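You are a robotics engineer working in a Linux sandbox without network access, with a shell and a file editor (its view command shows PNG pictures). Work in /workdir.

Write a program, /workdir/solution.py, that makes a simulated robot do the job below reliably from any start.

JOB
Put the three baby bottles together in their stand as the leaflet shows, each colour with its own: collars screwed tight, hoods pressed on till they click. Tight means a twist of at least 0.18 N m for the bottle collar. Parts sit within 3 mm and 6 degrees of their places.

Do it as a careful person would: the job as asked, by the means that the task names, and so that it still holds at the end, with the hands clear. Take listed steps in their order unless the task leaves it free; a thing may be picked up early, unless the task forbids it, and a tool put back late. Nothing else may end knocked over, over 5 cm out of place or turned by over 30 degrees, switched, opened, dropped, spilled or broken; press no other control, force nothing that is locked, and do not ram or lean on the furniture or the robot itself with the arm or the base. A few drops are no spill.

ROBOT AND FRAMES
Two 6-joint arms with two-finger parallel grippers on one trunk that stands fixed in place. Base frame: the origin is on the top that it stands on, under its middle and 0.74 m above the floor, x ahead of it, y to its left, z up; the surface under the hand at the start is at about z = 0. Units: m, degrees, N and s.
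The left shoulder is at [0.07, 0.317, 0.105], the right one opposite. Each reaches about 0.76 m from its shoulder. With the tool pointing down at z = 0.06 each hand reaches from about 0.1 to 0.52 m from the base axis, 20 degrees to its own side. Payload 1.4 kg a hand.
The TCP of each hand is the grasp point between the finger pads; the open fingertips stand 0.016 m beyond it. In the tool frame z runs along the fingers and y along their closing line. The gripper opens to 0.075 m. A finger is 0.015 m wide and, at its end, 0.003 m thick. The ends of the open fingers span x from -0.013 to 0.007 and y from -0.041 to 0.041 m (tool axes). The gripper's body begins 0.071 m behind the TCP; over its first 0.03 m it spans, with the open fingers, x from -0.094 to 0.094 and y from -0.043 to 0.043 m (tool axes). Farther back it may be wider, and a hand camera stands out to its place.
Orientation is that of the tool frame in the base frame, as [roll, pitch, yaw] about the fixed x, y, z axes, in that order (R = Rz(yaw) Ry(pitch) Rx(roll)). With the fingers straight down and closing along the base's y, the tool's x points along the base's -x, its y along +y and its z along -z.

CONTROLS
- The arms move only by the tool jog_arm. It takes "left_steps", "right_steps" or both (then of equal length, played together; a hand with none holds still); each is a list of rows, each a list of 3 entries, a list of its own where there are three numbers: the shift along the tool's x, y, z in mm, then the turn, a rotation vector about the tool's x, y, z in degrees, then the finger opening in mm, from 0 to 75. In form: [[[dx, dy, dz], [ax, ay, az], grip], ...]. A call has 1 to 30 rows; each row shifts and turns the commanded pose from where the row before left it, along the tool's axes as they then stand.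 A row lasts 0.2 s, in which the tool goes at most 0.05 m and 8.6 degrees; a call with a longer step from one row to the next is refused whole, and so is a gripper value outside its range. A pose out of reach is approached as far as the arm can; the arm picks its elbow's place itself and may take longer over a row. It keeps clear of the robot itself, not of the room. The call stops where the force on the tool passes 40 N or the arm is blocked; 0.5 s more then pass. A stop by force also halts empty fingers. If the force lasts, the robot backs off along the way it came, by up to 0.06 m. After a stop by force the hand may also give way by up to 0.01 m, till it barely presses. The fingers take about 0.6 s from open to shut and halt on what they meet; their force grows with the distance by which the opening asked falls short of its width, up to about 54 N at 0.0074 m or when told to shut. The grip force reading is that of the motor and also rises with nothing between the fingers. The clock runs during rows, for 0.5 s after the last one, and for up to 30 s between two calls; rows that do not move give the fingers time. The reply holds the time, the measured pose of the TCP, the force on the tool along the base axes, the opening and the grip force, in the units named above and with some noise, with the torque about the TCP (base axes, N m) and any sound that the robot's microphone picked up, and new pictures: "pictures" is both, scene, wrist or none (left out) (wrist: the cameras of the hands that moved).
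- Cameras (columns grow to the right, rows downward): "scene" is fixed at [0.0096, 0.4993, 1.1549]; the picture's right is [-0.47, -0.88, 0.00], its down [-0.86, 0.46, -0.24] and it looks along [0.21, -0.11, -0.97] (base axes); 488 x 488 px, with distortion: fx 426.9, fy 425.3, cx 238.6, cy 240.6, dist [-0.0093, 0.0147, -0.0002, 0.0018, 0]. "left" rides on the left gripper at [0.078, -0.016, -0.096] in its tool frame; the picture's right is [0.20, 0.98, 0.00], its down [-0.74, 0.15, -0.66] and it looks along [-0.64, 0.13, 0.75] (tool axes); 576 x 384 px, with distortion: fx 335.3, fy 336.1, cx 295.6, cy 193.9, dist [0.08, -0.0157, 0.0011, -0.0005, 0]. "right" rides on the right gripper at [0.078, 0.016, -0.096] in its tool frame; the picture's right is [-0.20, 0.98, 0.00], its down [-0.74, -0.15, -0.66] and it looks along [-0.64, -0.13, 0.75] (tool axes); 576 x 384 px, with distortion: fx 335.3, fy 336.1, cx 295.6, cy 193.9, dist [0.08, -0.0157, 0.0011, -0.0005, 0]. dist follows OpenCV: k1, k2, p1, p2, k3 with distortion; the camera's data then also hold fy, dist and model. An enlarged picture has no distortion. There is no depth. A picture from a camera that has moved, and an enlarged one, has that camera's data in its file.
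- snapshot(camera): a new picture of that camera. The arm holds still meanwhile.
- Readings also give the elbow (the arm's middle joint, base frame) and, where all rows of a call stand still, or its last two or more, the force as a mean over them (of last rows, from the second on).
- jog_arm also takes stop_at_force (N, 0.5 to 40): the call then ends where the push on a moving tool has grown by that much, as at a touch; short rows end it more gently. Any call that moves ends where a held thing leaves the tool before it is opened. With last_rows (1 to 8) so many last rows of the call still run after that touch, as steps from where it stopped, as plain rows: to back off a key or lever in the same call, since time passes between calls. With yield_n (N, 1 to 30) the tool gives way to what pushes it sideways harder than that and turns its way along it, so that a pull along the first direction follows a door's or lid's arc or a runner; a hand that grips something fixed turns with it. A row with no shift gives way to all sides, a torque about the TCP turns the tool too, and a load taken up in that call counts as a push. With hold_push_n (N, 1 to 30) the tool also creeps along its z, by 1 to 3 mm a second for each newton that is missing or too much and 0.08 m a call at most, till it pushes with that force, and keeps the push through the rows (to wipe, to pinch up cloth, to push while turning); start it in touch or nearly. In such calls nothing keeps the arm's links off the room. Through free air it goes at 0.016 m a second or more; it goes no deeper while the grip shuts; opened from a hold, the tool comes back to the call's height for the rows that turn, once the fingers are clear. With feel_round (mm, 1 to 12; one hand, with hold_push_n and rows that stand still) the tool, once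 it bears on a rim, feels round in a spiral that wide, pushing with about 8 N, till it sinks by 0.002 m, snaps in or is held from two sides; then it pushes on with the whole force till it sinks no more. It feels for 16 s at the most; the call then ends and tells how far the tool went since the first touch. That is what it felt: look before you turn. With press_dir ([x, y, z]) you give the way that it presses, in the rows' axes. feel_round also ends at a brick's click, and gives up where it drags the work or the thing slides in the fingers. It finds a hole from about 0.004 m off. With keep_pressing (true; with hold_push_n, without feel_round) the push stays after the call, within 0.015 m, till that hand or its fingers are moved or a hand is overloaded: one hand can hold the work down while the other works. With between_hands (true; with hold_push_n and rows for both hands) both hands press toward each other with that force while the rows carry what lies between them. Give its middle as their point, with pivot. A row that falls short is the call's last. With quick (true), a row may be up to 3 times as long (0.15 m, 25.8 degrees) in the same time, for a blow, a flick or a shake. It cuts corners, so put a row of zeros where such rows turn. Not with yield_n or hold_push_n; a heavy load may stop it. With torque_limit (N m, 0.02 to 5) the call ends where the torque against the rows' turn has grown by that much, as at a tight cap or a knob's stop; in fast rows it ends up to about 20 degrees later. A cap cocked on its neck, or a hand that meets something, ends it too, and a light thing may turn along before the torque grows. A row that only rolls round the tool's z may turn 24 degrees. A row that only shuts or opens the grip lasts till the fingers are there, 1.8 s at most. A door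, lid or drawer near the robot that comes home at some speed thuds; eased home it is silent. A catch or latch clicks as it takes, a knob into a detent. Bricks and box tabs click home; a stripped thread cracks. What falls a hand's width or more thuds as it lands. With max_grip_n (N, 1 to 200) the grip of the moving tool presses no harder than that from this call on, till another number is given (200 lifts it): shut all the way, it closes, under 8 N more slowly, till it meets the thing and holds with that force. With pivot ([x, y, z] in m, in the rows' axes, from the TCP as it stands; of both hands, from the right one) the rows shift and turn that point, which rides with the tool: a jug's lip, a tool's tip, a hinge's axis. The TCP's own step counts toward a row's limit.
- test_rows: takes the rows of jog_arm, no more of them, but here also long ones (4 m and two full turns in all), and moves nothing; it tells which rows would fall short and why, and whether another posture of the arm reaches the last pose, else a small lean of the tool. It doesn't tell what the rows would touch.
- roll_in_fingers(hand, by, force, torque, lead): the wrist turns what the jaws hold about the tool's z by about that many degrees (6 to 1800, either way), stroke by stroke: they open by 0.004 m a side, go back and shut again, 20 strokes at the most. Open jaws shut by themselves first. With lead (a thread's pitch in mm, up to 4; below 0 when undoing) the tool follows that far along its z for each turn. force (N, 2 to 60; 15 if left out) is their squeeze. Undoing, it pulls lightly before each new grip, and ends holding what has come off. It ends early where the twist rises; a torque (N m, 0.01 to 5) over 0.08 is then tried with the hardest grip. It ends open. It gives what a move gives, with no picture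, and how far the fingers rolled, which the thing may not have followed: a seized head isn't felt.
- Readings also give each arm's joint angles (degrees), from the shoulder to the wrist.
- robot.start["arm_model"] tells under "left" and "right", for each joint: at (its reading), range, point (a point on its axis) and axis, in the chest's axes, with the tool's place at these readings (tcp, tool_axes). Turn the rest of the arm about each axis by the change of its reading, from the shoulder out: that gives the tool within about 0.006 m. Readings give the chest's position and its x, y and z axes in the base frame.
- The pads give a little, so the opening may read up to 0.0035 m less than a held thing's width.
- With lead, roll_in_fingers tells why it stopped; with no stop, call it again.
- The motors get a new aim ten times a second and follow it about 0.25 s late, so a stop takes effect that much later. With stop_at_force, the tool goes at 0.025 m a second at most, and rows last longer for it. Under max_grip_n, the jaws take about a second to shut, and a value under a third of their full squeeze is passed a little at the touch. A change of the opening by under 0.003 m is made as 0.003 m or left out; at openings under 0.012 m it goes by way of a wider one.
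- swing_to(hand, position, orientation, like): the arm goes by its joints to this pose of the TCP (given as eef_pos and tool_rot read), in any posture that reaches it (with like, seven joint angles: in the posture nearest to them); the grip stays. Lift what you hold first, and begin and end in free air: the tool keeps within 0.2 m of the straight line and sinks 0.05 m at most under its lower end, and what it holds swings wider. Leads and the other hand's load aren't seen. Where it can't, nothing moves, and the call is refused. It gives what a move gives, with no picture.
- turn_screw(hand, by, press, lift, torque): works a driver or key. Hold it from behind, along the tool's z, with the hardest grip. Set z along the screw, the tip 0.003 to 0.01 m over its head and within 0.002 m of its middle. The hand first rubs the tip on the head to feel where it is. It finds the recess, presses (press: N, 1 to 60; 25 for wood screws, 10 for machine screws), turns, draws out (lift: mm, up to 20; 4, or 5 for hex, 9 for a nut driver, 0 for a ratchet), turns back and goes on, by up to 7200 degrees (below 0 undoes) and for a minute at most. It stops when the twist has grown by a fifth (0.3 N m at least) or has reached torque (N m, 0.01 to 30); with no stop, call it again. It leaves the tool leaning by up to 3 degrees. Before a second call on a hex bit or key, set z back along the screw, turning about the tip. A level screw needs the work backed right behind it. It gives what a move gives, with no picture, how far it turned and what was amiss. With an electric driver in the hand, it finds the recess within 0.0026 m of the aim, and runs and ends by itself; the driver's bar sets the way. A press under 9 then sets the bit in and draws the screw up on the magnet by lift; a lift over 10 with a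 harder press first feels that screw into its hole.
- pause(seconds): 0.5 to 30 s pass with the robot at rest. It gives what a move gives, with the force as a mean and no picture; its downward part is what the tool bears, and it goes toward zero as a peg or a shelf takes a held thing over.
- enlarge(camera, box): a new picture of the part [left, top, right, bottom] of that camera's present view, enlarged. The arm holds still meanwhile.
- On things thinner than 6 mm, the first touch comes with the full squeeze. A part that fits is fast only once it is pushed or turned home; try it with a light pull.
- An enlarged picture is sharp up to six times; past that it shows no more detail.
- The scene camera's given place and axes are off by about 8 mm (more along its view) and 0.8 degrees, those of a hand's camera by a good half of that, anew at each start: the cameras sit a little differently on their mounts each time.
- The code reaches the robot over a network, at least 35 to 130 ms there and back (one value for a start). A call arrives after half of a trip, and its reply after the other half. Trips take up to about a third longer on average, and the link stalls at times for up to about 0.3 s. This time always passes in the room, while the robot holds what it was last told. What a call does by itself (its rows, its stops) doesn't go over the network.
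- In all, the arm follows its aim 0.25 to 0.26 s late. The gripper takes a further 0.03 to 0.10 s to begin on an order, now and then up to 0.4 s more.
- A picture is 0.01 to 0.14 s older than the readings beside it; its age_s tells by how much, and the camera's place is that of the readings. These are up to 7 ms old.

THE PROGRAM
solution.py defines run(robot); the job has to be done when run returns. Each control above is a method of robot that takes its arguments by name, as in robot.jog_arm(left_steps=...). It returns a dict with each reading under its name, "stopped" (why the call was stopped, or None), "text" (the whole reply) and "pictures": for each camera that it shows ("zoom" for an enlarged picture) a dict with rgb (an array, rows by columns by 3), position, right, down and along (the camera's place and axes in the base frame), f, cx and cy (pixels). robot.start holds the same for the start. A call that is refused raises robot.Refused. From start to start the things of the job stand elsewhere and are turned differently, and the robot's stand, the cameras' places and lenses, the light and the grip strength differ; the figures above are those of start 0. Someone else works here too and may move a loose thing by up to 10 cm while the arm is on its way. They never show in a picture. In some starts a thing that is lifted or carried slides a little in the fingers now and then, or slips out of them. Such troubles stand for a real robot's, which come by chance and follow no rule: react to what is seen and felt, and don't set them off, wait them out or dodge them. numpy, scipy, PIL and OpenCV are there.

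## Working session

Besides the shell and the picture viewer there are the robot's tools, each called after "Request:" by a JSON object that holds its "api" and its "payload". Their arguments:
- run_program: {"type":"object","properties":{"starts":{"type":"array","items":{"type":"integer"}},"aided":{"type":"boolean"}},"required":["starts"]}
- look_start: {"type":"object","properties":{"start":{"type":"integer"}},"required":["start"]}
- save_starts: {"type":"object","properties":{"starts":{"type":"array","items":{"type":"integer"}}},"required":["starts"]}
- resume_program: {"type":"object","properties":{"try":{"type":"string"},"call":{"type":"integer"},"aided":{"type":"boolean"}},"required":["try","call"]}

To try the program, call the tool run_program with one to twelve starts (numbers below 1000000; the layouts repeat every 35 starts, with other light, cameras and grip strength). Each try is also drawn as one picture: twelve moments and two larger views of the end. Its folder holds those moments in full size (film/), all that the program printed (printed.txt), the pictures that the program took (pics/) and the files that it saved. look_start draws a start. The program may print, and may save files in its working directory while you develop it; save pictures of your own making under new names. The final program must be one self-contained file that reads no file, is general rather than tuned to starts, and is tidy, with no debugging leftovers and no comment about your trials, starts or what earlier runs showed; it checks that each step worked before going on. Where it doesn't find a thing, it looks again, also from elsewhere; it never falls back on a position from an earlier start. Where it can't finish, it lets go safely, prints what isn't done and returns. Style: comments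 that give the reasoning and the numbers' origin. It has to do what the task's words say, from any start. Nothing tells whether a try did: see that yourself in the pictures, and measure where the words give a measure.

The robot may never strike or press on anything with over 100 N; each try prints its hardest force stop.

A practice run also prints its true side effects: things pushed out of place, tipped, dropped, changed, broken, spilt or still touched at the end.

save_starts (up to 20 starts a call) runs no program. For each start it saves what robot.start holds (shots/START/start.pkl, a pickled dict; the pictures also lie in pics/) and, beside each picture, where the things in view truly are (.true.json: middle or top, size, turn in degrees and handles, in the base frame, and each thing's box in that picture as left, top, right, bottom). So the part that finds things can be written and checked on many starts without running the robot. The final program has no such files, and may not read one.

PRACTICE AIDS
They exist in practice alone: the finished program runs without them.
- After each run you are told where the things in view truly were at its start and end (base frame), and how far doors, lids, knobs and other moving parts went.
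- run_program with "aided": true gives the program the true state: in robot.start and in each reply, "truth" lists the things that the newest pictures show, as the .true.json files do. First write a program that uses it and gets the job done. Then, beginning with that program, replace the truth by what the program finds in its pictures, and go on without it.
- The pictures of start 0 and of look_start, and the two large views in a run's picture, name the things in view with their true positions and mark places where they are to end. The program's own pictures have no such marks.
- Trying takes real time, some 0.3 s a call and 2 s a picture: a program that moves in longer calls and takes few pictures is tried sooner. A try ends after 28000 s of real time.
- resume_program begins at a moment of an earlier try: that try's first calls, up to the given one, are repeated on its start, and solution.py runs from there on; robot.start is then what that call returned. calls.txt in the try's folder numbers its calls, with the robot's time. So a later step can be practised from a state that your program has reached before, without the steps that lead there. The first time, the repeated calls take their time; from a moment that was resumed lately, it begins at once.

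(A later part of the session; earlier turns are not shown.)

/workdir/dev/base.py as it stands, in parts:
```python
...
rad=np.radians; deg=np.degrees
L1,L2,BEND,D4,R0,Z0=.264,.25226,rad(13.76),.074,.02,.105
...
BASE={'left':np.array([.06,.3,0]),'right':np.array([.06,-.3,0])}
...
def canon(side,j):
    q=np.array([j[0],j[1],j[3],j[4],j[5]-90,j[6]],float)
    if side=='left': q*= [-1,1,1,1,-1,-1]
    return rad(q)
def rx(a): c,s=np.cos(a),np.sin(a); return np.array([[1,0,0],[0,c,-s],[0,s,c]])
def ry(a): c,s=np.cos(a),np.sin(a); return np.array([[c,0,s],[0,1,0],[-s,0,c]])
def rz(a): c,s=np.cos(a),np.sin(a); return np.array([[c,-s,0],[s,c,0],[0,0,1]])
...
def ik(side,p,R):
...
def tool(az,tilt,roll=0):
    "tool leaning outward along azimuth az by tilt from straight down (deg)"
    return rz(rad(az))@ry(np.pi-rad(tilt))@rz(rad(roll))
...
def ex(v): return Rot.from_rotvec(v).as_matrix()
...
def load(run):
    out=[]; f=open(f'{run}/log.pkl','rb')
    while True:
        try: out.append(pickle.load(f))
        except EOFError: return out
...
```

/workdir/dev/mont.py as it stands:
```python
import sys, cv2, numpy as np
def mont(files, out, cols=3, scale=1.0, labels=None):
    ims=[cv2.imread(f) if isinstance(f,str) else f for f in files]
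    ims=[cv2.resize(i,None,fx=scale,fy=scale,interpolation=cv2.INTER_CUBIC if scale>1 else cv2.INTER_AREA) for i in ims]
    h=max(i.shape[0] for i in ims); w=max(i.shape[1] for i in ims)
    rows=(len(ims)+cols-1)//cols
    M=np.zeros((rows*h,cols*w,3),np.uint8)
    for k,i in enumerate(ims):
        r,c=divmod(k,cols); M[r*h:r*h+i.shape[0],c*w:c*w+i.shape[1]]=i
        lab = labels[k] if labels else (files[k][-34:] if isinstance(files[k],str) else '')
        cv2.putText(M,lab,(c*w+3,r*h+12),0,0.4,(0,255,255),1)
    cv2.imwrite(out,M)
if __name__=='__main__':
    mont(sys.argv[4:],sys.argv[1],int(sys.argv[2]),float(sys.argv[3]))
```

View /workdir/v/a.png

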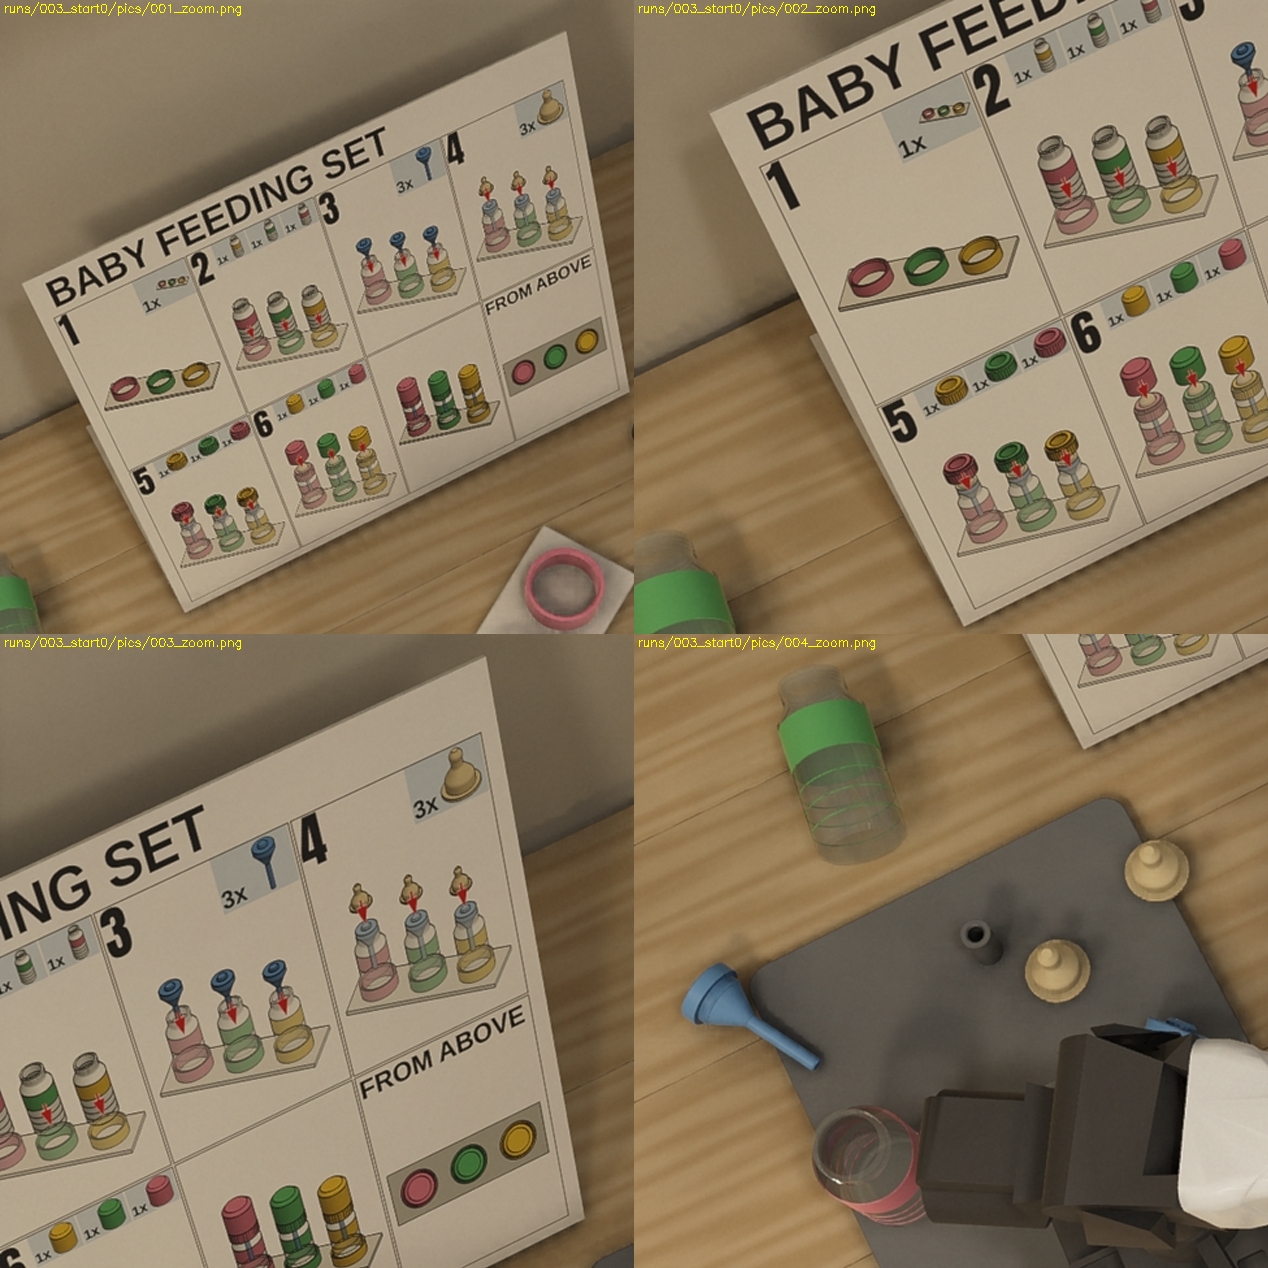

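```bash
cd /workdir; for d in runs/006_*; do echo $d; stat -c '%y %n' $d/pics/000_scene.png $d/printed.txt $d/log.pkl $d/calls.txt 2>/dev/null; ls $d; done; cat dev/err.py; cat dev/fing.py
cat > dev/t.py <<'E'
from base import *
for z in (.02,.125,.16,.195):
  print('z',z)
  for r in (.11,.14,.17,.2,.25,.3,.35,.4,.45,.5,.55,.6,.65,.7):
    o=[]
    for az,roll in ((0,0),(30,0),(60,0),(90,0),(120,0),(60,180),(90,180),(120,180)):
        ok=[t for t in range(0,91,3) if ik('right',BASE['right']+[r,0,z],tool(az,t,roll)) is not None]
        o.append(f'{ok[0]:2d}-{ok[-1]:2d}' if ok else '  -  ')
    print('  r %.2f'%r,' | '.join(o))
E
cd dev; python3 t.py
```

```text
runs/006_start1
1970-01-01 00:00:00.000000000 +0000 runs/006_start1/pics/000_scene.png
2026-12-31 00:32:11.950695015 +0000 runs/006_start1/printed.txt
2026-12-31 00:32:11.950695015 +0000 runs/006_start1/log.pkl
1970-01-01 00:00:00.000000000 +0000 runs/006_start1/calls.txt
calls.txt
film
film.png
log.pkl
pics
printed.txt
solution.py
runs/006_start2
1970-01-01 00:00:00.000000000 +0000 runs/006_start2/pics/000_scene.png
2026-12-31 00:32:11.498694998 +0000 runs/006_start2/printed.txt
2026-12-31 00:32:11.498694998 +0000 runs/006_start2/log.pkl
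1970-01-01 00:00:00.000000000 +0000 runs/006_start2/calls.txt
calls.txt
film
film.png
log.pkl
pics
printed.txt
solution.py
runs/006_start30
1970-01-01 00:00:00.000000000 +0000 runs/006_start30/pics/000_scene.png
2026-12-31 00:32:10.746694971 +0000 runs/006_start30/printed.txt
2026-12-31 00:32:10.746694971 +0000 runs/006_start30/log.pkl
1970-01-01 00:00:00.000000000 +0000 runs/006_start30/calls.txt
calls.txt
film
film.png
log.pkl
pics
printed.txt
solution.py
from vis0 import *
from scipy.optimize import least_squares
np.set_printoptions(precision=2,suppress=True,linewidth=200)
D=pickle.load(open('/tmp/det.pkl','rb'))
T={}
for d in D:
    for t in d[2]['truth']:
        k=t['name'].split()[-1]
        if k=='stand':
            for j in(-1,0,1): T[('ring',j)]=np.array(t['centre'])+.09*j*rz(rad(t['yaw']))[:,0]+[0,0,.004]
        elif k in SH: T[(k,tuple(t['centre']))]=np.array(t['centre'])+([0,0,-.0005] if k in('hood','collar','teat') else 0)
def chain(side,q):
    B=BASE[side]; R1=rz(q[0]); y=R1[:,1]; S=B+R1@[R0,0,Z0]; E=S+R1@ry(q[1])@[0,0,L1]; J4=E+R1@ry(q[1]+q[2]-BEND)@[0,0,L2]; R4=R1@ry(q[1]+q[2]+q[3]); W=J4+R4@[0,0,D4]; R=R4@rx(q[4])@rz(q[5])
    return np.array([B,S,E,J4,W,W]),np.array([Z,y,y,y,R4[:,0],R[:,2]]),R
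def grav(side,q):
    P,A,R=chain(side,q); M=[(1,1.47,(P[1]+P[2])/2),(2,.98,(P[2]+P[3])/2),(3,.47,(P[3]+P[4])/2),(4,.4,P[4]),(5,.7,P[4]+R@[.005,0,.07])]
    return np.array([sum(A[j]@np.cross(c-P[j],[0,0,-9.81*m]) for i,m,c in M if i>=j) for j in range(6)])
for side in('right','left'):
    V=[]
    for n,s,last,p,R,fs in D:
        if s!=side: continue
        O=[]
        for f in fs:
            if f['q']<(.6 if f['k'] not in('teat','bottle') else .3): continue
            X=p+R@f['c']; k=min([k for k in T if k[0]==f['k']],key=lambda k:np.linalg.norm(T[k]-X))
            if np.linalg.norm(T[k]-X)<.04: O.append((f['c'],T[k],f['k']))
        q=canon(s,last[s+'_joint angles']); pt,Rt=fk(s,q); V.append((q,pt,Rt,Rt.T@(p-pt),Rt.T@R,O,p,R,np.array(last[s+'_ft_force'])))
    cp=np.mean([v[3] for v in V],0); cR=Rot.from_matrix([v[4] for v in V]).mean().as_matrix(); print(side,'cam given',cp*1000,np.std([v[3] for v in V],0)*1000)
    def ores(p,R,O):
        r=[]
        for c,X,k in O:
            e=R.T@(X-p); r+=list((e[:2]/e[2]-c[:2]/c[2])*c[2]/.0005)+[(e[2]-c[2])/c[2]/.01]
        return np.array(r)
    def model(x,q):
        p,R=fk(side,q+x[:6]+x[12:18]*grav(side,q)); return p,R,p+R@(cp+x[6:9]),R@ex(x[9:12])@cR
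    for useg in(0,1):
        sg=np.r_[[.05]*6,[.004]*3,[.008]*3,[.02*useg+1e-6]*6]
        sol=least_squares(lambda x:np.concatenate([ores(*model(x,v[0])[2:],v[5]) for v in V]+[x/sg]),np.zeros(18),loss='soft_l1',f_scale=2,x_scale=sg); x=sol.x
        print('off',deg(x[:6]),'mount',x[6:9]*1000,deg(x[9:12]),'comp',deg(x[12:]),'rms',np.sqrt(np.mean(sol.fun**2)),np.median(abs(sol.fun)))
    for v in V:
        if len(v[5])<3: continue
        _,_,p,R=model(x,v[0])
        s=least_squares(lambda y:np.r_[ores(p+y[:3],ex(y[3:])@R,v[5]),y/.02],np.zeros(6),loss='soft_l1'); y=s.x; Rtrue=ex(y[3:])@R; Rtool=Rtrue@(ex(x[9:12])@cR).T; ptool=p+y[:3]-Rtool@(cp+x[6:9])
        q=ik(side,ptool,Rtool)
        print(len(v[5]),deg(v[0]).round(),'g',grav(side,v[0])[1:],'dq',None if q is None else deg(q-v[0]),'tcp',(ptool-v[1])*1000,round(np.sqrt(np.mean(s.fun**2)),2))
from vis0 import *
from mont import mont
from scipy.optimize import least_squares
from scipy import ndimage as ni
np.set_printoptions(precision=1,suppress=True,linewidth=200)
def undist(pic,u):
    K=np.array([[pic['f'],0,pic['cx']],[0,pic['fy'],pic['cy']],[0,0,1]]); return cv2.undistortPoints(u[:,None].astype(float),K,np.array(pic['dist'],float))[:,0]*pic['f']
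def outline(pic,maxrow=335):
    g=cv2.GaussianBlur(pic['rgb'].astype(np.float32).mean(2),(0,0),.7); z=3; G=cv2.resize(g,None,fx=z,fy=z,interpolation=cv2.INTER_CUBIC)
    lo=cv2.erode(G,np.ones((15,15))); hi=cv2.dilate(G,np.ones((15,15)))
    m=np.where(hi-lo>35,G<(lo+hi)/2,G<70).astype(np.uint8); m=cv2.morphologyEx(m,cv2.MORPH_OPEN,np.ones((7,7)))
    n,lab=cv2.connectedComponents(m); m=np.isin(lab,[l for l in np.unique(lab[-60]) if l]).astype(np.uint8)
    c=np.concatenate([x[:,0] for x in cv2.findContours(m,cv2.RETR_EXTERNAL,cv2.CHAIN_APPROX_NONE)[0]])[::12]
    c=c[(hi-lo)[c[:,1],c[:,0]]>45]; u=(c+.5)/z-.5
    return undist(pic,u[(u[:,1]<maxrow)&(u[:,0]>4)&(u[:,0]<571)])
def hulls(S,w,cp,cR,f):
    H=[]
    for s in(1,-1):
        V=[np.array([[x1,s*(w/2+y0),z],[x1,s*(w/2+y1),z],[x0,s*(w/2+y0),z],[x0,s*(w/2+y0+min(3,y1-y0)),z]]) for z,x0,x1,y0,y1 in S]
        U=[(lambda X:X[:,:2]/X[:,2:]*f)((v-cp)@cR) for v in V]
        H+=[cv2.convexHull(np.r_[a,b].astype(np.float32))[:,0] for a,b in zip(U,U[1:])]
    return H
def sdist(H,P):
    D=[]
    for h in H:
        a=h.astype(float); e=np.roll(a,-1,0)-a; d=P[:,None]-a; t=np.clip((d*e).sum(2)/(e*e).sum(1),0,1); r=np.linalg.norm(d-t[...,None]*e,axis=2).min(1)
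        ins=((e[:,0]*d[...,1]-e[:,1]*d[...,0])>=0).all(1); D.append(np.where(ins,-r,r))
    return np.min(D,0)
if __name__=='__main__':
    L=load('/workdir/runs/007_start1'); last={}; S=[]
    for n,name,k,d in L:
        last.update(d)
        if name=='snapshot': S.append((k['camera'],1000*last[k['camera']+'_opening'],getpic(d)))
    S=[(s,w,p,outline(p)) for s,w,p in S[120:]]
    S0=np.array([[16,-6,6,0,2.5],[11,-12,7,0,3.5],[-8,-28,7,0,7],[-42,-70,8,1.5,27],[-56,-90,9,2,28]],float)
    cR={s:Rot.from_matrix(CAM[s][1]).as_matrix() for s in CAM}
    def res(x):
        M=S0+x[:25].reshape(5,5); r=[x[:25]/np.r_[.01,1,.01,.01,1,[3]*20]]
        for s,w,p,P in S:
            j=25+6*(s=='left'); d=sdist(hulls(M,w,CAM[s][0]*1000+x[j:j+3],cR[s]@ex(rad(x[j+3:j+6])),p['f']),P); r.append(np.sign(d)*np.sqrt(np.log1p((d/fs)**2))*min(fs,1))
        return np.concatenate(r+[x[25:]/np.tile([5,5,5,.2,.2,.2],2)])
    x=np.zeros(37); x[25:28]=[4,-6,-4]
    for fs in(20,8,2,.7): sol=least_squares(res,x,jac=lambda x:np.array([(res(x+.02*e)-res(x-.02*e))/.04 for e in np.eye(37)]).T,max_nfev=20); x=sol.x
    M=S0+x[:25].reshape(5,5); print(M,x[25:],np.median(abs(sol.fun))); pickle.dump(M,open('/tmp/fing.pkl','wb'))
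    ims=[]
    for s,w,p,P in (S[0],S[3],S[6],S[11]):
        im=np.zeros((800,1200,3),np.uint8); j=25+6*(s=='left')
        for h in hulls(M,w,CAM[s][0]*1000+x[j:j+3],cR[s]@ex(rad(x[j+3:j+6])),p['f']): cv2.polylines(im,[(h*2+[600,400]).round().astype(np.int32)],True,(0,255,0))
        for u in P: cv2.circle(im,tuple((u*2+[600,400]).round().astype(int).tolist()),2,(0,0,255),-1)
        ims.append(im[200:])
    mont(ims,'/workdir/v/a.png',2,.7)
    for side in('left','right'):
        X=[]
        for s in range(35):
            p=loadpic(f'/workdir/shots/{s}/pics/000_{side}.png'); P=outline(p,300); y=np.zeros(3)
            for fs in(10,3,1): y=least_squares(lambda y:sdist(hulls(M,75.1,CAM[side][0]*1000+y,cR[side],p['f']),P),y,loss='cauchy',f_scale=fs,jac=lambda y:np.array([(sdist(hulls(M,75.1,CAM[side][0]*1000+y+.05*e,cR[side],p['f']),P)-sdist(hulls(M,75.1,CAM[side][0]*1000+y-.05*e,cR[side],p['f']),P))/.1 for e in np.eye(3)]).T,max_nfev=10).x
            X.append(y)
        X=np.array(X); print(side,np.median(X,0),X.mean(0),X.std(0),abs(X).max(0),X[1])
z 0.02
  r 0.11  0-42 |  0-54 |  0-45 |  0-30 |  0-12 |  0-90 |  0-90 |  0-84
  r 0.14  0-48 |  0-66 |  0-51 |  0-33 |  0-12 |  0-90 |  0-90 |  0-78
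  r 0.17  0-54 |  0-78 |  0-60 |  0-36 |  0-12 |  0-90 |  0-87 |  0-69
  r 0.20  0-54 |  0-66 |  0-66 |  0-42 |  0- 9 |  0-90 |  0-84 |  0-63
  r 0.25  0-60 |  0-69 |  0-75 |  0-45 |  0- 9 |  0-90 |  0-78 |  0-54
  r 0.30  0-66 |  0-81 |  0-84 |  0-48 |  0- 9 |  0-87 |  0-72 |  0-45
  r 0.35  0-78 |  0-81 |  0-87 |  0-54 |  0- 9 |  0-87 |  0-69 |  0-36
  r 0.40  0-81 |  0-84 |  0-90 |  0-57 |  0- 6 |  0-78 |  0-63 |  0-24
  r 0.45  0-84 |  0-87 |  0-90 |  0-54 |  0- 6 |  0-75 |  0-54 |  0-12
  r 0.50  9-90 |  9-90 |  6-90 |  0-30 |  0- 6 |  0-69 |  0-21 |   -  
  r 0.55 21-90 | 21-90 | 30-90 |   -   |   -   |  9-63 |   -   |   -  
  r 0.60 33-90 | 36-90 | 54-90 |   -   |   -   | 39-60 |   -   |   -  
  r 0.65 45-90 | 48-90 | 78-90 |   -   |   -   |   -   |   -   |   -  
  r 0.70 57-90 | 63-90 |   -   |   -   |   -   |   -   |   -   |   -  
z 0.125
  r 0.11  0-54 |  0-45 |  0-30 |  0-12 |   -   |   -   |  0-18 |  0-18
  r 0.14  0-60 |  0-60 |  0-45 |  0-24 |  0- 6 |  0-69 |  0-36 |  0-24
  r 0.17  0-66 |  0-78 |  0-57 |  0-30 |  0-12 |  0-81 |  0-45 |  0-27
  r 0.20  0-72 |  0-87 |  0-66 |  0-36 |  0- 9 |  0-81 |  0-51 |  0-27
  r 0.25  0-84 |  0-87 |  0-75 |  0-42 |  0- 9 |  0-84 |  0-51 |  0-24
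  r 0.30  0-87 |  0-90 |  0-84 |  0-45 |  0- 9 |  0-87 |  0-51 |  0-18
  r 0.35  0-90 |  0-90 |  0-87 |  0-42 |  0- 9 |  0-87 |  0-48 |  0- 9
  r 0.40  3-90 |  3-90 |  0-90 |  0-30 |  0- 6 |  0-78 |  0-33 |  0- 0
  r 0.45 12-90 | 12-90 | 15-90 |   -   |   -   |  3-75 |   -   |   -  
  r 0.50 21-90 | 21-90 | 30-90 |   -   |   -   | 15-69 |   -   |   -  
  r 0.55 30-90 | 33-90 | 51-90 |   -   |   -   | 30-63 |   -   |   -  
  r 0.60 42-90 | 45-90 | 69-90 |   -   |   -   | 54-60 |   -   |   -  
  r 0.65 51-90 | 57-90 | 84-90 |   -   |   -   |   -   |   -   |   -  
  r 0.70 63-90 | 72-90 |   -   |   -   |   -   |   -   |   -   |   -  
z 0.16
  r 0.11  3-54 |  6-39 |   -   |   -   |   -   |   -   |   -   |   -  
  r 0.14  0-66 |  0-57 |  0-33 |   -   |   -   |   -   |   -   |  0- 0
  r 0.17  0-72 |  0-75 |  0-45 |  0- 9 |   -   |  6-39 |  0- 9 |  0- 6
  r 0.20  0-78 |  0-90 |  0-57 |  0-18 |  0- 3 |  0-69 |  0-24 |  0- 9
  r 0.25  0-90 |  0-90 |  0-75 |  0-27 |  0- 6 |  0-81 |  0-33 |  0- 9
  r 0.30  0-90 |  0-90 |  0-84 |  0-27 |  0- 6 |  0-87 |  0-33 |  0- 3
  r 0.35  3-90 |  3-90 |  3-87 |  0-15 |  0- 3 |  0-87 |  0-21 |   -  
  r 0.40  9-90 |  9-90 | 12-90 |   -   |   -   |  3-78 |   -   |   -  
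  r 0.45 15-90 | 18-90 | 24-90 |   -   |   -   | 12-75 |   -   |   -  
  r 0.50 24-90 | 27-90 | 39-90 |   -   |   -   | 24-69 |   -   |   -  
  r 0.55 36-90 | 39-90 | 57-90 |   -   |   -   | 39-63 |   -   |   -  
  r 0.60 45-90 | 51-90 | 72-90 |   -   |   -   | 60-60 |   -   |   -  
  r 0.65 57-90 | 63-90 | 87-90 |   -   |   -   |   -   |   -   |   -  
  r 0.70 66-90 | 75-90 |   -   |   -   |   -   |   -   |   -   |   -  
z 0.195
  r 0.11 18-54 | 27-30 |   -   |   -   |   -   |   -   |   -   |   -  
  r 0.14 12-69 | 15-51 |   -   |   -   |   -   |   -   |   -   |   -  
  r 0.17  9-78 |  9-72 |   -   |   -   |   -   |   -   |   -   |   -  
  r 0.20  6-84 |  6-90 | 15-45 |   -   |   -   |   -   |   -   |   -  
  r 0.25  6-90 |  6-90 |  9-69 |   -   |   -   |  9-75 |   -   |   -  
  r 0.30  6-90 |  9-90 | 12-84 |   -   |   -   |  9-84 |   -   |   -  
  r 0.35 12-90 | 12-90 | 18-87 |   -   |   -   |  9-87 |   -   |   -  
  r 0.40 15-90 | 18-90 | 24-90 |   -   |   -   | 15-78 |   -   |   -  
  r 0.45 21-90 | 24-90 | 36-90 |   -   |   -   | 24-75 |   -   |   -  
  r 0.50 30-90 | 33-90 | 48-90 |   -   |   -   | 33-69 |   -   |   -  
  r 0.55 39-90 | 45-90 | 66-90 |   -   |   -   | 48-63 |   -   |   -  
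  r 0.60 48-90 | 54-90 | 78-90 |   -   |   -   |   -   |   -   |   -  
  r 0.65 60-90 | 66-90 | 90-90 |   -   |   -   |   -   |   -   |   -  
  r 0.70 72-90 | 78-90 |   -   |   -   |   -   |   -   |   -   |   -  
```

```bash
cd /workdir; cat runs/007_start1/solution.py; cat runs/007_start1/calls.txt | head -20; cat > dev/t.py <<'E'
from base import *
np.set_printoptions(precision=2,suppress=True,linewidth=200)
L=load('/workdir/runs/007_start1')
st=L[0][3]; P={s:(np.array(st[s+'_eef_pos']),Rot.from_euler('xyz',st[s+'_tool_rot'],degrees=True).as_matrix()) for s in BASE}
prev={s:canon(s,st[s+'_joint angles']) for s in BASE}
for n,name,k,d in L[1:]:
    if name=='jog_arm':
      for s in BASE:
        if s+'_steps' in k:
            p,R=P[s]
            for r in k[s+'_steps']: p=p+R@np.array(r[0])/1000; R=R@ex(rad(r[1]))
            P[s]=p,R; qc=ik(s,p,R); q=canon(s,d[s+'_joint angles'])
            if n<130: print(n,s[0],len(k[s+'_steps']),'dq',deg(qc-prev[s]),'err',deg(qc-q),d[s+'_ft_force'],d[s+'_ft_torque'])
            prev[s]=qc
print(L[5][3]['text'])
E
cd dev; python3 t.py
```

```text
import sys; sys.path.insert(0,'/workdir/dev')
from base import *
def run(robot):
    r=Log(robot)
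    a=Arm(r,'right')
    a.line(a.p+[-.02,0,.03],tool(0,25))
    for R,p in((tool(-33,15),[.40,-.50,.14]),(tool(-33,15)@rx(rad(-20))@rz(rad(60)),[.40,-.50,.15])):
        q0=ik('right',np.array(p),R); print(deg(q0))
        a.joints(q0)
        for j in range(6):
            for d in (2,4,3,2,0,-2,-4,-3,-2,0):
                q=q0.copy(); q[j]+=rad(d); a.joints(q); r.pause(seconds=.6); r.snapshot(camera='right')
    for side in('right','left'):
        a=Arm(r,side) if side=='left' else a
        a.joints(ik(side,BASE[side]+[.36,0,.25],tool(0,50)))
        for g in(75,60,45,30,15,0):
            a.grip=g; a.play([],still=4); r.snapshot(camera=side)
1 1.4 s jog_arm
2 3.2 s jog_arm
3 4.0 s jog_arm
4 5.2 s pause
5 5.2 s snapshot
6 6.0 s jog_arm
7 7.2 s pause
8 7.3 s snapshot
9 8.1 s jog_arm
10 9.2 s pause
11 9.3 s snapshot
12 10.1 s jog_arm
13 11.3 s pause
14 11.4 s snapshot
15 12.2 s jog_arm
16 13.4 s pause
17 13.5 s snapshot
18 14.3 s jog_arm
19 15.4 s pause
20 15.5 s snapshot
1 r 4 dq [  0.32 -27.64  27.25 -24.21   0.52  -0.23] err [ 0.02 -0.24  0.15 -1.71  0.32 -0.13] [1.2, -0.2, 1.2] [0.01, 0.05, 0.0]
2 r 6 dq [-30.98  26.31 -28.25  11.95   0.44   1.98] err [-0.16  0.27 -0.4   0.94  0.06  0.75] [-2.4, 1.2, -1.9] [0.0, -0.05, 0.04]
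3 r 1 dq [ 2.  0. -0.  0. -0. -0.] err [0.14 0.17 0.   0.34 0.06 0.45] [-2.9, 1.2, -1.8] [-0.01, -0.07, 0.0]
6 r 1 dq [ 2.  0.  0.  0. -0. -0.] err [ 0.14  0.17 -0.1   0.34  0.16  0.45] [-0.6, 0.7, 0.6] [-0.04, 0.0, 0.0]
9 r 1 dq [-1.  0.  0.  0.  0.  0.] err [0.14 0.07 0.   0.34 0.16 0.45] [-2.6, 2.3, -1.1] [0.0, -0.04, 0.0]
12 r 1 dq [-1.  0. -0.  0.  0.  0.] err [0.04 0.07 0.   0.24 0.06 0.45] [-0.4, 1.0, -0.3] [-0.03, -0.01, -0.03]
15 r 1 dq [-2. -0.  0. -0.  0.  0.] err [0.04 0.07 0.1  0.24 0.06 0.45] [-1.7, 1.2, -0.7] [-0.02, -0.05, 0.01]
18 r 1 dq [-2.  0. -0.  0. -0. -0.] err [-0.06  0.07  0.1   0.24  0.06  0.45] [-1.4, 1.1, -0.1] [0.03, -0.02, 0.01]
21 r 1 dq [-2.  0. -0.  0.  0.  0.] err [-0.06  0.07  0.1   0.24 -0.04  0.35] [-0.3, -0.3, 0.1] [0.01, -0.03, 0.02]
24 r 1 dq [ 1. -0.  0.  0. -0. -0.] err [ 0.14 -0.03  0.1   0.24 -0.04  0.35] [-3.5, 1.4, -1.6] [-0.03, -0.01, 0.04]
27 r 1 dq [ 1.  0.  0. -0.  0.  0.] err [ 0.04 -0.03  0.1   0.24 -0.04  0.35] [-0.8, -0.4, -0.1] [-0.01, 0.01, 0.02]
30 r 1 dq [ 2. -0.  0.  0. -0.  0.] err [ 0.04 -0.13  0.4   0.04  0.06  0.45] [-3.4, 1.7, -2.1] [-0.01, -0.03, 0.03]
33 r 1 dq [ 0.  2.  0.  0. -0. -0.] err [0.04 0.17 0.1  0.04 0.06 0.35] [-2.1, 1.5, -0.8] [0.03, 0.03, 0.01]
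36 r 1 dq [ 0.  2.  0. -0.  0.  0.] err [ 0.04  0.37  0.1  -0.06  0.06  0.35] [0.0, 0.1, 0.9] [-0.01, -0.01, 0.03]
39 r 1 dq [ 0. -1. -0.  0. -0. -0.] err [ 0.04 -0.53  0.2  -0.06 -0.04  0.35] [-0.3, -1.0, -1.8] [0.03, 0.0, 0.06]
42 r 1 dq [ 0. -1.  0.  0.  0. -0.] err [ 0.14 -0.33  0.3  -0.06  0.06  0.45] [2.1, -1.4, 1.5] [0.01, 0.0, 0.02]
45 r 1 dq [ 0. -2. -0.  0.  0.  0.] err [ 0.04 -0.33  0.1   0.04 -0.04  0.35] [3.0, -1.6, -0.1] [0.01, 0.0, 0.06]
48 r 1 dq [-0. -2.  0.  0. -0. -0.] err [ 0.04 -0.43  0.1   0.04 -0.04  0.35] [0.0, -0.3, -2.1] [-0.05, 0.0, 0.01]
51 r 1 dq [ 0. -2. -0.  0.  0.  0.] err [ 0.04 -0.43  0.1   0.14  0.06  0.45] [0.4, 0.3, -0.2] [-0.03, 0.03, -0.01]
54 r 1 dq [-0.  1. -0.  0. -0. -0.] err [ 0.14  0.27 -0.1   0.14  0.06  0.35] [-0.9, 0.9, 1.0] [-0.04, 0.0, 0.05]
57 r 1 dq [0. 1. 0. 0. 0. 0.] err [ 0.14  0.27 -0.1   0.04  0.06  0.45] [-1.2, 0.9, -0.4] [0.03, 0.0, 0.0]
60 r 1 dq [ 0.  2.  0. -0.  0.  0.] err [ 0.04  0.37 -0.1   0.04 -0.04  0.35] [-0.6, -0.4, 1.7] [0.01, 0.02, 0.04]
63 r 1 dq [ 0. -0.  2. -0. -0. -0.] err [ 0.04  0.27  0.1   0.04 -0.04  0.35] [-0.7, -0.7, 0.5] [-0.05, 0.0, 0.04]
66 r 1 dq [0. 0. 2. 0. 0. 0.] err [ 0.04  0.27  0.1   0.04 -0.04  0.35] [-0.5, 0.6, 1.7] [-0.03, 0.02, -0.02]
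69 r 1 dq [-0. -0. -1.  0. -0. -0.] err [ 0.04 -0.03  0.4  -0.06 -0.04  0.35] [-1.1, 1.9, -1.3] [0.01, -0.02, 0.01]
72 r 1 dq [ 0. -0. -1. -0.  0. -0.] err [-0.06 -0.13  0.3  -0.06 -0.04  0.35] [-2.7, 1.2, -0.1] [0.0, -0.06, 0.0]
75 r 1 dq [ 0.  0. -2.  0. -0.  0.] err [ 0.04 -0.13  0.3  -0.06  0.06  0.35] [-2.4, 1.2, -1.3] [0.0, -0.01, 0.02]
78 r 1 dq [-0.  0. -2. -0. -0. -0.] err [ 0.04 -0.13  0.3  -0.06  0.06  0.35] [-3.1, 1.6, -2.4] [-0.06, -0.02, 0.01]
81 r 1 dq [ 0.  0. -2.  0.  0.  0.] err [ 0.04 -0.13  0.   -0.06  0.06  0.35] [-1.1, 0.0, -0.8] [0.01, -0.02, 0.04]
84 r 1 dq [ 0. -0.  1. -0.  0.  0.] err [ 0.04 -0.03 -0.1  -0.06  0.06  0.35] [1.6, -1.5, 1.4] [0.01, 0.01, 0.01]
87 r 1 dq [-0.  0.  1.  0. -0. -0.] err [ 0.14 -0.03 -0.1  -0.06  0.06  0.35] [-1.6, 0.9, -2.6] [-0.01, 0.04, 0.02]
90 r 1 dq [ 0. -0.  2.  0.  0.  0.] err [-0.06 -0.03 -0.1  -0.06 -0.04  0.35] [0.6, -0.5, -0.2] [0.0, 0.0, 0.02]
93 r 1 dq [ 0.  0. -0.  2. -0. -0.] err [-0.06 -0.03 -0.1   0.94 -0.04  0.25] [1.7, -1.5, 1.4] [-0.04, -0.06, 0.04]
96 r 1 dq [ 0. -0. -0.  2. -0.  0.] err [ 0.14 -0.03 -0.2   0.84  0.06  0.35] [-2.7, 2.1, -2.2] [-0.03, 0.04, -0.01]
99 r 1 dq [-0. -0.  0. -1. -0. -0.] err [ 0.04 -0.13  0.3  -0.56 -0.04  0.35] [-2.9, 1.8, -0.5] [0.01, 0.0, 0.06]
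102 r 1 dq [ 0.  0. -0. -1.  0.  0.] err [ 0.14 -0.13  0.3  -0.76  0.06  0.25] [-2.4, 1.4, -0.7] [-0.03, 0.01, 0.01]
105 r 1 dq [ 0. -0.  0. -2. -0.  0.] err [ 0.04 -0.23  0.5  -1.16  0.06  0.35] [0.6, -1.4, 1.1] [0.04, 0.01, 0.02]
108 r 1 dq [-0.  0. -0. -2. -0. -0.] err [ 0.04 -0.23  0.3  -1.06  0.06  0.35] [-0.6, 0.7, -0.8] [0.0, -0.01, -0.01]
111 r 1 dq [-0. -0.  0. -2. -0.  0.] err [-0.06 -0.13  0.2  -0.96  0.06  0.35] [2.3, -1.1, 1.4] [0.03, 0.05, -0.01]
114 r 1 dq [ 0. -0.  0.  1.  0.  0.] err [ 0.14 -0.13  0.1   0.34  0.06  0.35] [0.1, 0.7, -1.0] [-0.03, -0.03, -0.05]
117 r 1 dq [ 0.  0. -0.  1. -0.  0.] err [ 0.14 -0.03 -0.2   0.94  0.06  0.35] [4.3, -2.0, 2.2] [-0.02, -0.03, -0.02]
120 r 1 dq [0. 0. 0. 2. 0. 0.] err [ 0.14 -0.03 -0.1   1.04  0.06  0.35] [3.4, -1.2, 0.7] [-0.02, -0.03, -0.03]
123 r 1 dq [ 0.  0.  0.  0.  2. -0.] err [ 0.04 -0.03 -0.1   0.34  0.66  0.35] [-0.3, 0.7, -1.4] [0.02, -0.06, -0.02]
126 r 1 dq [0. 0. 0. 0. 2. 0.] err [ 0.14 -0.03 -0.2   0.34  0.56  0.35] [0.7, 0.4, -0.7] [0.0, -0.07, 0.02]
129 r 1 dq [-0.  0.  0.  0. -1. -0.] err [ 0.14 -0.13  0.1   0.24 -0.24  0.35] [-1.0, 0.6, -1.1] [-0.05, -0.02, -0.01]
taken
```

```bash
cd /workdir; cat > dev/t.py <<'E'
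from base import *
np.set_printoptions(precision=2,suppress=True,linewidth=200)
Z=np.array([0,0,1.])
def chain(side,q):
    B=BASE[side]; R1=rz(q[0]); y=R1[:,1]; S=B+R1@[R0,0,Z0]; E=S+R1@ry(q[1])@[0,0,L1]; J4=E+R1@ry(q[1]+q[2]-BEND)@[0,0,L2]; R4=R1@ry(q[1]+q[2]+q[3]); W=J4+R4@[0,0,D4]; R=R4@rx(q[4])@rz(q[5])
    return np.array([B,S,E,J4,W,W]),np.array([Z,y,y,y,R4[:,0],R[:,2]]),R
L=load('/workdir/runs/007_start1')
st=L[0][3]; P={s:(np.array(st[s+'_eef_pos']),Rot.from_euler('xyz',st[s+'_tool_rot'],degrees=True).as_matrix()) for s in BASE}
E=[];T=[];N=[]
for n,name,k,d in L[1:]:
    s='right'
    if name=='jog_arm':
        if s+'_steps' in k:
            p,R=P[s]
            for r in k[s+'_steps']: p=p+R@np.array(r[0])/1000; R=R@ex(rad(r[1]))
            P[s]=p,R; qc=ik(s,p,R)
    if name in('jog_arm','pause') and n<360:
        pm,Rm=np.array(d[s+'_eef_pos']),Rot.from_euler('xyz',d[s+'_tool_rot'],degrees=True).as_matrix()
        q=canon(s,d[s+'_joint angles']); O,A,_=chain(s,q)
        F=np.array(d[s+'_ft_force']); M=np.array(d[s+'_ft_torque'])
        tau=np.cross(A,pm-O)@F+A@M
        E.append(qc-q); T.append(tau); N.append(name)
        if 90<n<190: print(n,name,deg(qc-q),tau,F,d.get(s+'_mean force'))
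print(L[4][3]['text']); print(L[3][3]['text'])
E
cd dev; python3 t.py
```

```text
91 pause [ 0.04 -0.03 -0.1  -0.06 -0.04  0.35] [-0.03  0.31  0.58  0.36 -0.01 -0.01] [-1.4  0.7 -1.1] [-1.84, 0.76, -1.61]
93 jog_arm [-0.06 -0.03 -0.1   0.94 -0.04  0.25] [-0.13 -0.51 -0.91 -0.64  0.07 -0.05] [ 1.7 -1.5  1.4] None
94 pause [-0.06 -0.03 -0.2   0.74 -0.04  0.25] [ 0.25 -0.49 -0.94 -0.65 -0.11 -0.01] [ 2.4 -0.8  1.5] [2.43, -1.76, 1.07]
96 jog_arm [ 0.14 -0.03 -0.2   0.84  0.06  0.35] [ 0.16  0.7   1.29  0.86 -0.02  0.01] [-2.7  2.1 -2.2] None
97 pause [ 0.14 -0.03 -0.1   0.44  0.06  0.35] [-0.32  0.53  0.74  0.37  0.15 -0.03] [-1.8  0.1 -1.7] [-1.66, 1.15, -1.52]
99 jog_arm [ 0.04 -0.13  0.3  -0.56 -0.04  0.35] [ 0.09  0.07  0.84  0.84 -0.03 -0.06] [-2.9  1.8 -0.5] None
100 pause [ 0.04 -0.13  0.3  -0.56 -0.04  0.35] [ 0.16  0.47  1.25  1.   -0.08 -0.01] [-3.2  2.3 -1.6] [-3.05, 1.7, -1.38]
102 jog_arm [ 0.14 -0.13  0.3  -0.76  0.06  0.25] [ 0.    0.15  0.75  0.68  0.03 -0.02] [-2.4  1.4 -0.7] None
103 pause [ 0.04 -0.13  0.3  -0.66 -0.04  0.35] [-0.13  0.14  0.52  0.49  0.07 -0.02] [-1.7  0.6 -0.4] [-1.86, 0.79, -0.32]
105 jog_arm [ 0.04 -0.23  0.5  -1.16  0.06  0.35] [-0.33 -0.34 -0.52 -0.29  0.12 -0.05] [ 0.6 -1.4  1.1] None
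106 pause [ 0.04 -0.13  0.   -0.36 -0.04  0.25] [-0.17 -0.24 -0.76 -0.6   0.09 -0.03] [ 2.  -1.7  1. ] [2.65, -1.56, 1.16]
108 jog_arm [ 0.04 -0.23  0.3  -1.06  0.06  0.35] [ 0.11  0.26  0.39  0.22 -0.05  0.02] [-0.6  0.7 -0.8] None
109 pause [ 0.04 -0.23  0.3  -0.76  0.06  0.35] [-0.13 -0.06  0.08  0.12  0.04 -0.  ] [-0.6  0.   0.1] [-0.29, 0.26, -0.3]
111 jog_arm [-0.06 -0.13  0.2  -0.96  0.06  0.35] [ 0.08 -0.39 -0.86 -0.6  -0.03  0.02] [ 2.3 -1.1  1.4] None
112 pause [ 0.04 -0.13  0.   -0.46  0.06  0.35] [-0.16 -0.51 -0.97 -0.66  0.09 -0.04] [ 2.  -1.7  1.6] [2.6, -1.67, 1.39]
114 jog_arm [ 0.14 -0.13  0.1   0.34  0.06  0.35] [ 0.22  0.34  0.3   0.06 -0.08  0.07] [ 0.1  0.7 -1. ] None
115 pause [ 0.14 -0.13  0.1   0.34  0.06  0.35] [-0.25  0.31  0.37  0.14  0.06 -0.02] [-0.9 -0.2 -1. ] [-0.15, 0.18, -1.06]
117 jog_arm [ 0.14 -0.03 -0.2   0.94  0.06  0.35] [ 0.17 -0.72 -1.63 -1.25 -0.07  0.05] [ 4.3 -2.   2.2] None
118 pause [ 0.04 -0.03 -0.2   0.64  0.06  0.35] [-0.1   0.14 -0.11 -0.22  0.07  0.01] [ 0.7 -0.6 -0.3] [1.39, -0.63, -0.18]
120 jog_arm [ 0.14 -0.03 -0.1   1.04  0.06  0.35] [ 0.25 -0.18 -0.96 -0.91 -0.11  0.07] [ 3.4 -1.2  0.7] None
121 pause [ 0.14 -0.03 -0.2   0.84  0.06  0.35] [ 0.26 -0.   -1.07 -1.13 -0.1   0.07] [ 4.3 -1.7  0.4] [3.13, -1.8, 1.38]
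123 jog_arm [ 0.04 -0.03 -0.1   0.34  0.66  0.35] [ 0.16  0.46  0.46  0.14 -0.12  0.05] [-0.3  0.7 -1.4] None
124 pause [ 0.04 -0.03  0.    0.34  0.36  0.35] [-0.17  0.34  0.57  0.35  0.02 -0.05] [-1.5  0.3 -1.1] [-1.08, 0.43, -1.06]
126 jog_arm [ 0.14 -0.03 -0.2   0.34  0.56  0.35] [ 0.3   0.22  0.05 -0.14 -0.16  0.03] [ 0.7  0.4 -0.7] None
127 pause [ 0.14 -0.13  0.1   0.24  0.46  0.35] [ 0.07  0.67  1.01  0.56 -0.05 -0.02] [-1.9  1.3 -2.1] [-2.1, 1.21, -1.49]
129 jog_arm [ 0.14 -0.13  0.1   0.24 -0.24  0.35] [-0.02  0.33  0.5   0.26  0.03  0.  ] [-1.   0.6 -1.1] None
130 pause [ 0.14 -0.13  0.1   0.24 -0.24  0.35] [ 0.12  0.34  0.39  0.16 -0.01  0.  ] [-0.4  0.6 -1. ] [-0.76, 0.37, -0.67]
132 jog_arm [ 0.04 -0.13  0.1   0.24 -0.64  0.35] [ 0.51  0.31  0.47  0.26 -0.19  0.05] [-0.3  1.7 -1. ] None
133 pause [ 0.04 -0.13  0.1   0.24 -0.34  0.35] [ 0.09  0.17  0.35  0.21 -0.04 -0.01] [-0.8  0.7 -0.7] [-0.68, 0.18, -0.56]
135 jog_arm [ 0.04 -0.03 -0.1   0.24 -0.54  0.35] [-0.1   0.18 -0.03 -0.17  0.09 -0.04] [ 0.4 -0.6 -0.5] None
136 pause [ 0.04 -0.03  0.    0.24 -0.34  0.25] [-0.17  0.39  0.86  0.63  0.13 -0.05] [-2.4  0.9 -1.3] [-1.63, 0.72, -1.5]
138 jog_arm [ 0.04 -0.03  0.    0.24 -0.54  0.35] [-0.1   0.4   0.61  0.36  0.04 -0.  ] [-1.3  0.5 -1.2] None
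139 pause [ 0.14 -0.13  0.1   0.24 -0.14  0.35] [-0.18  0.43  1.    0.76  0.11 -0.02] [-2.8  1.1 -1.4] [-2.48, 1.31, -1.64]
141 jog_arm [ 0.04 -0.03  0.    0.14 -0.64  0.35] [ 0.07 -0.23 -0.84 -0.77 -0.01  0.03] [ 2.6 -1.2  0.7] None
142 pause [ 0.04 -0.03  0.    0.14 -0.34  0.35] [-0.24 -0.51 -0.81 -0.5   0.13 -0.06] [ 1.3 -1.5  1.5] [2.29, -1.58, 1.17]
144 jog_arm [ 0.04 -0.03  0.    0.14  0.46  0.25] [-0.14  0.3   0.53  0.32  0.06 -0.05] [-1.4  0.3 -1. ] None
145 pause [ 0.04 -0.03  0.    0.14  0.36  0.25] [ 0.22  0.14  0.17  0.08 -0.1   0.02] [ 0.   0.6 -0.4] [-0.54, 0.25, -0.71]
147 jog_arm [ 0.04 -0.13  0.2   0.14  0.66  0.25] [ 0.03  0.28  0.78  0.6  -0.02 -0.01] [-2.2  1.3 -1.1] None
148 pause [ 0.04 -0.03  0.1   0.14  0.36  0.25] [-0.01 -0.1  -0.41 -0.38 -0.01  0.  ] [ 1.2 -0.7  0.3] [0.68, -0.19, 0.3]
150 jog_arm [ 0.04 -0.13  0.4  -0.06  0.56  0.35] [-0.39 -0.25 -0.4  -0.26  0.13 -0.02] [ 0.3 -1.3  0.7] None
151 pause [-0.06 -0.13  0.4  -0.06  0.16  0.25] [ 0.41 -0.33 -0.41 -0.21 -0.21  0.09] [1.2 0.6 0.9] [0.68, -0.52, 0.77]
153 jog_arm [ 0.04 -0.13  0.3  -0.06  0.26  0.85] [-0.04  0.    0.17  0.2  -0.01 -0.03] [-0.7  0.2  0. ] None
154 pause [ 0.04 -0.13  0.3  -0.06  0.26  0.65] [ 0.13 -0.07 -0.23 -0.2  -0.1   0.03] [ 0.8 -0.1  0.2] [0.99, -0.64, 0.87]
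156 jog_arm [ 0.04 -0.13  0.3  -0.06  0.26  0.95] [ 0.13 -0.39 -0.73 -0.5  -0.06  0.01] [ 1.8 -0.7  1.2] None
157 pause [ 0.04 -0.13  0.2  -0.06  0.26  0.65] [ 0.43 -0.17 -0.79 -0.7  -0.18  0.02] [ 3.  -0.6  0.8] [1.77, -1.07, 1.11]
159 jog_arm [ 0.04 -0.13  0.3  -0.06  0.16 -0.35] [-0.09  0.06  0.4   0.38  0.02 -0.05] [-1.5  0.5 -0.3] None
160 pause [ 0.04 -0.13  0.3  -0.06  0.16 -0.25] [ 0.09  0.35  0.35  0.12 -0.02 -0.01] [-0.3  0.4 -1. ] [-1.09, 0.89, -1.0]
162 jog_arm [ 0.04 -0.13  0.3  -0.06  0.26 -0.65] [ 0.18  0.15  0.25  0.15 -0.09  0.05] [-0.3  0.8 -0.5] None
163 pause [ 0.04 -0.13  0.3  -0.06  0.26 -0.45] [ 0.06 -0.1   0.01  0.1  -0.03  0.01] [-0.2  0.3  0.3] [-0.62, 0.07, -0.52]
165 jog_arm [-0.06 -0.13  0.4  -0.06  0.16 -0.55] [ 0.08  0.61  1.02  0.62 -0.06  0.02] [-2.1  1.5 -2. ] None
166 pause [-0.06 -0.13  0.2  -0.06  0.16 -0.45] [-0.21 -0.27 -0.99 -0.85  0.04  0.05] [ 2.8 -2.1  1.1] [2.17, -1.31, 1.59]
168 jog_arm [ 0.04 -0.13  0.2  -0.06  0.16 -0.75] [-0.05  0.27  0.4   0.23  0.    0.03] [-0.8  0.4 -0.8] None
169 pause [ 0.04 -0.13  0.2  -0.06  0.16 -0.25] [ 0.05  0.39  0.51  0.29 -0.05  0.02] [-0.7  0.6 -1. ] [-0.41, 0.42, -0.31]
171 jog_arm [ 0.04 -0.13  0.2  -0.06  0.26 -0.55] [-0.11 -0.23 -0.11  0.02  0.03  0.04] [-0.3  0.   0.5] None
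172 pause [ 0.04 -0.13  0.3  -0.06  0.16 -0.55] [-0.    0.34  0.54  0.31 -0.02  0.03] [-1.1  0.7 -1.1] [-1.06, 0.63, -0.85]
174 jog_arm [ 0.04 -0.13  0.2  -0.06  0.16  0.35] [ 0.37  0.12  0.18  0.1  -0.13 -0.03] [ 0.   0.9 -0.4] None
175 pause [ 0.04 -0.13  0.3  -0.06  0.16  0.35] [-0.05  0.12  0.19  0.11 -0.01 -0.02] [-0.5  0.1 -0.4] [-0.44, 0.11, -0.2]
177 jog_arm [-0.06 -0.13  0.3  -0.06  0.16  0.75] [-0.3   0.05  0.19  0.16  0.13 -0.08] [-1.  -0.4 -0.2] None
178 pause [ 0.04 -0.13  0.2  -0.06  0.16  0.55] [ 0.17 -0.05 -0.34 -0.29 -0.06  0.03] [ 1.4 -0.3  0.4] [0.24, -0.09, 0.09]
180 jog_arm [ 0.14 -0.03  0.   -0.06  0.16  1.05] [-0.22 -0.19 -0.81 -0.71  0.09 -0.04] [ 2.2 -2.   0.8] None
181 pause [ 0.14 -0.13  0.   -0.06  0.16  0.75] [ 0.22  0.04 -0.1  -0.12 -0.08 -0.03] [0.7 0.1 0. ] [0.78, -0.49, 0.11]
183 jog_arm [-0.05 -0.28  0.46  0.01 -1.11  1.63] [ 0.08 -0.03 -0.48 -0.45 -0.02  0.02] [ 1.8 -1.   0.3] None
184 jog_arm [ 0.05 -0.38  0.36 -0.09 -0.41  0.53] [-0.08  0.64  0.65  0.19  0.26 -0.07] [-0.9  0.3 -1.9] None
185 pause [-0.05 -0.38  0.46 -0.09 -0.41  0.53] [-0.04  0.   -0.08 -0.09  0.04 -0.03] [ 0.2 -0.3  0. ] [-0.37, 0.09, -1.45]
187 jog_arm [ 0.05 -0.18  0.06 -0.09 -0.41  0.53] [-0.03  0.26  0.34  0.12  0.13 -0.08] [-0.7  0.2 -0.9] None
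188 pause [ 0.05 -0.18  0.06 -0.09 -0.41  0.53] [ 0.12  0.41  0.41  0.11  0.12 -0.02] [-0.2  0.5 -1.2] [-0.42, 0.39, -1.17]
time_s: 5.2
left_eef_pos: [0.3991, 0.2965, 0.1297]
left_tool_rot: [-179.6, 0.4, -179.6]
left_ft_force: [0.9, -1.0, 0.4]
left_mean force: [-0.21, -0.02, -0.16]
left_ft_torque: [-0.01, -0.03, -0.01]
left_opening: 0.0751
left_gripper_force: 0.0
left_joint angles: [0.3, 24.8, 0.0, 73.1, 81.7, 89.6, 0.7]
left_elbow: [0.1907, 0.2991, 0.345]
right_eef_pos: [0.4074, -0.489, 0.1411]
right_tool_rot: [-180.0, 15.4, 149.4]
right_ft_force: [-0.3, -0.7, -0.4]
right_mean force: [-1.14, 0.49, -0.24]
right_ft_torque: [-0.05, -0.03, 0.07]
right_opening: 0.0751
right_gripper_force: 0.1
right_joint angles: [-28.5, 23.3, 0.0, 72.0, 69.2, 90.6, 2.0]
right_elbow: [0.1689, -0.3589, 0.347]
chest position: [-0.0001, -0.0001, 0.105]
chest axes: [[1.0, 0.0, 0.0], [0.0, 1.0, 0.0], [0.0, 0.0, 1.0]]
time_s: 4.0
left_eef_pos: [0.3991, 0.2965, 0.1297]
left_tool_rot: [-179.6, 0.4, -179.6]
left_ft_force: [0.0, -0.5, -0.2]
left_ft_torque: [-0.04, 0.02, 0.04]
left_opening: 0.0751
left_gripper_force: 0.1
left_joint angles: [0.3, 24.8, 0.0, 73.1, 81.7, 89.6, 0.7]
left_elbow: [0.1907, 0.2991, 0.345]
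right_eef_pos: [0.4073, -0.4893, 0.1411]
right_tool_rot: [-179.9, 15.4, 149.4]
right_ft_force: [-2.9, 1.2, -1.8]
right_ft_torque: [-0.01, -0.07, 0.0]
right_opening: 0.0751
right_gripper_force: 0.0
right_joint angles: [-28.6, 23.3, 0.0, 72.0, 69.2, 90.6, 2.0]
right_elbow: [0.1689, -0.3601, 0.3469]
right joints allow a turn about the tool's z of: [120.0, -120.0]
chest position: [-0.0001, -0.0001, 0.105]
chest axes: [[1.0, 0.0, 0.0], [0.0, 1.0, 0.0], [0.0, 0.0, 1.0]]
```

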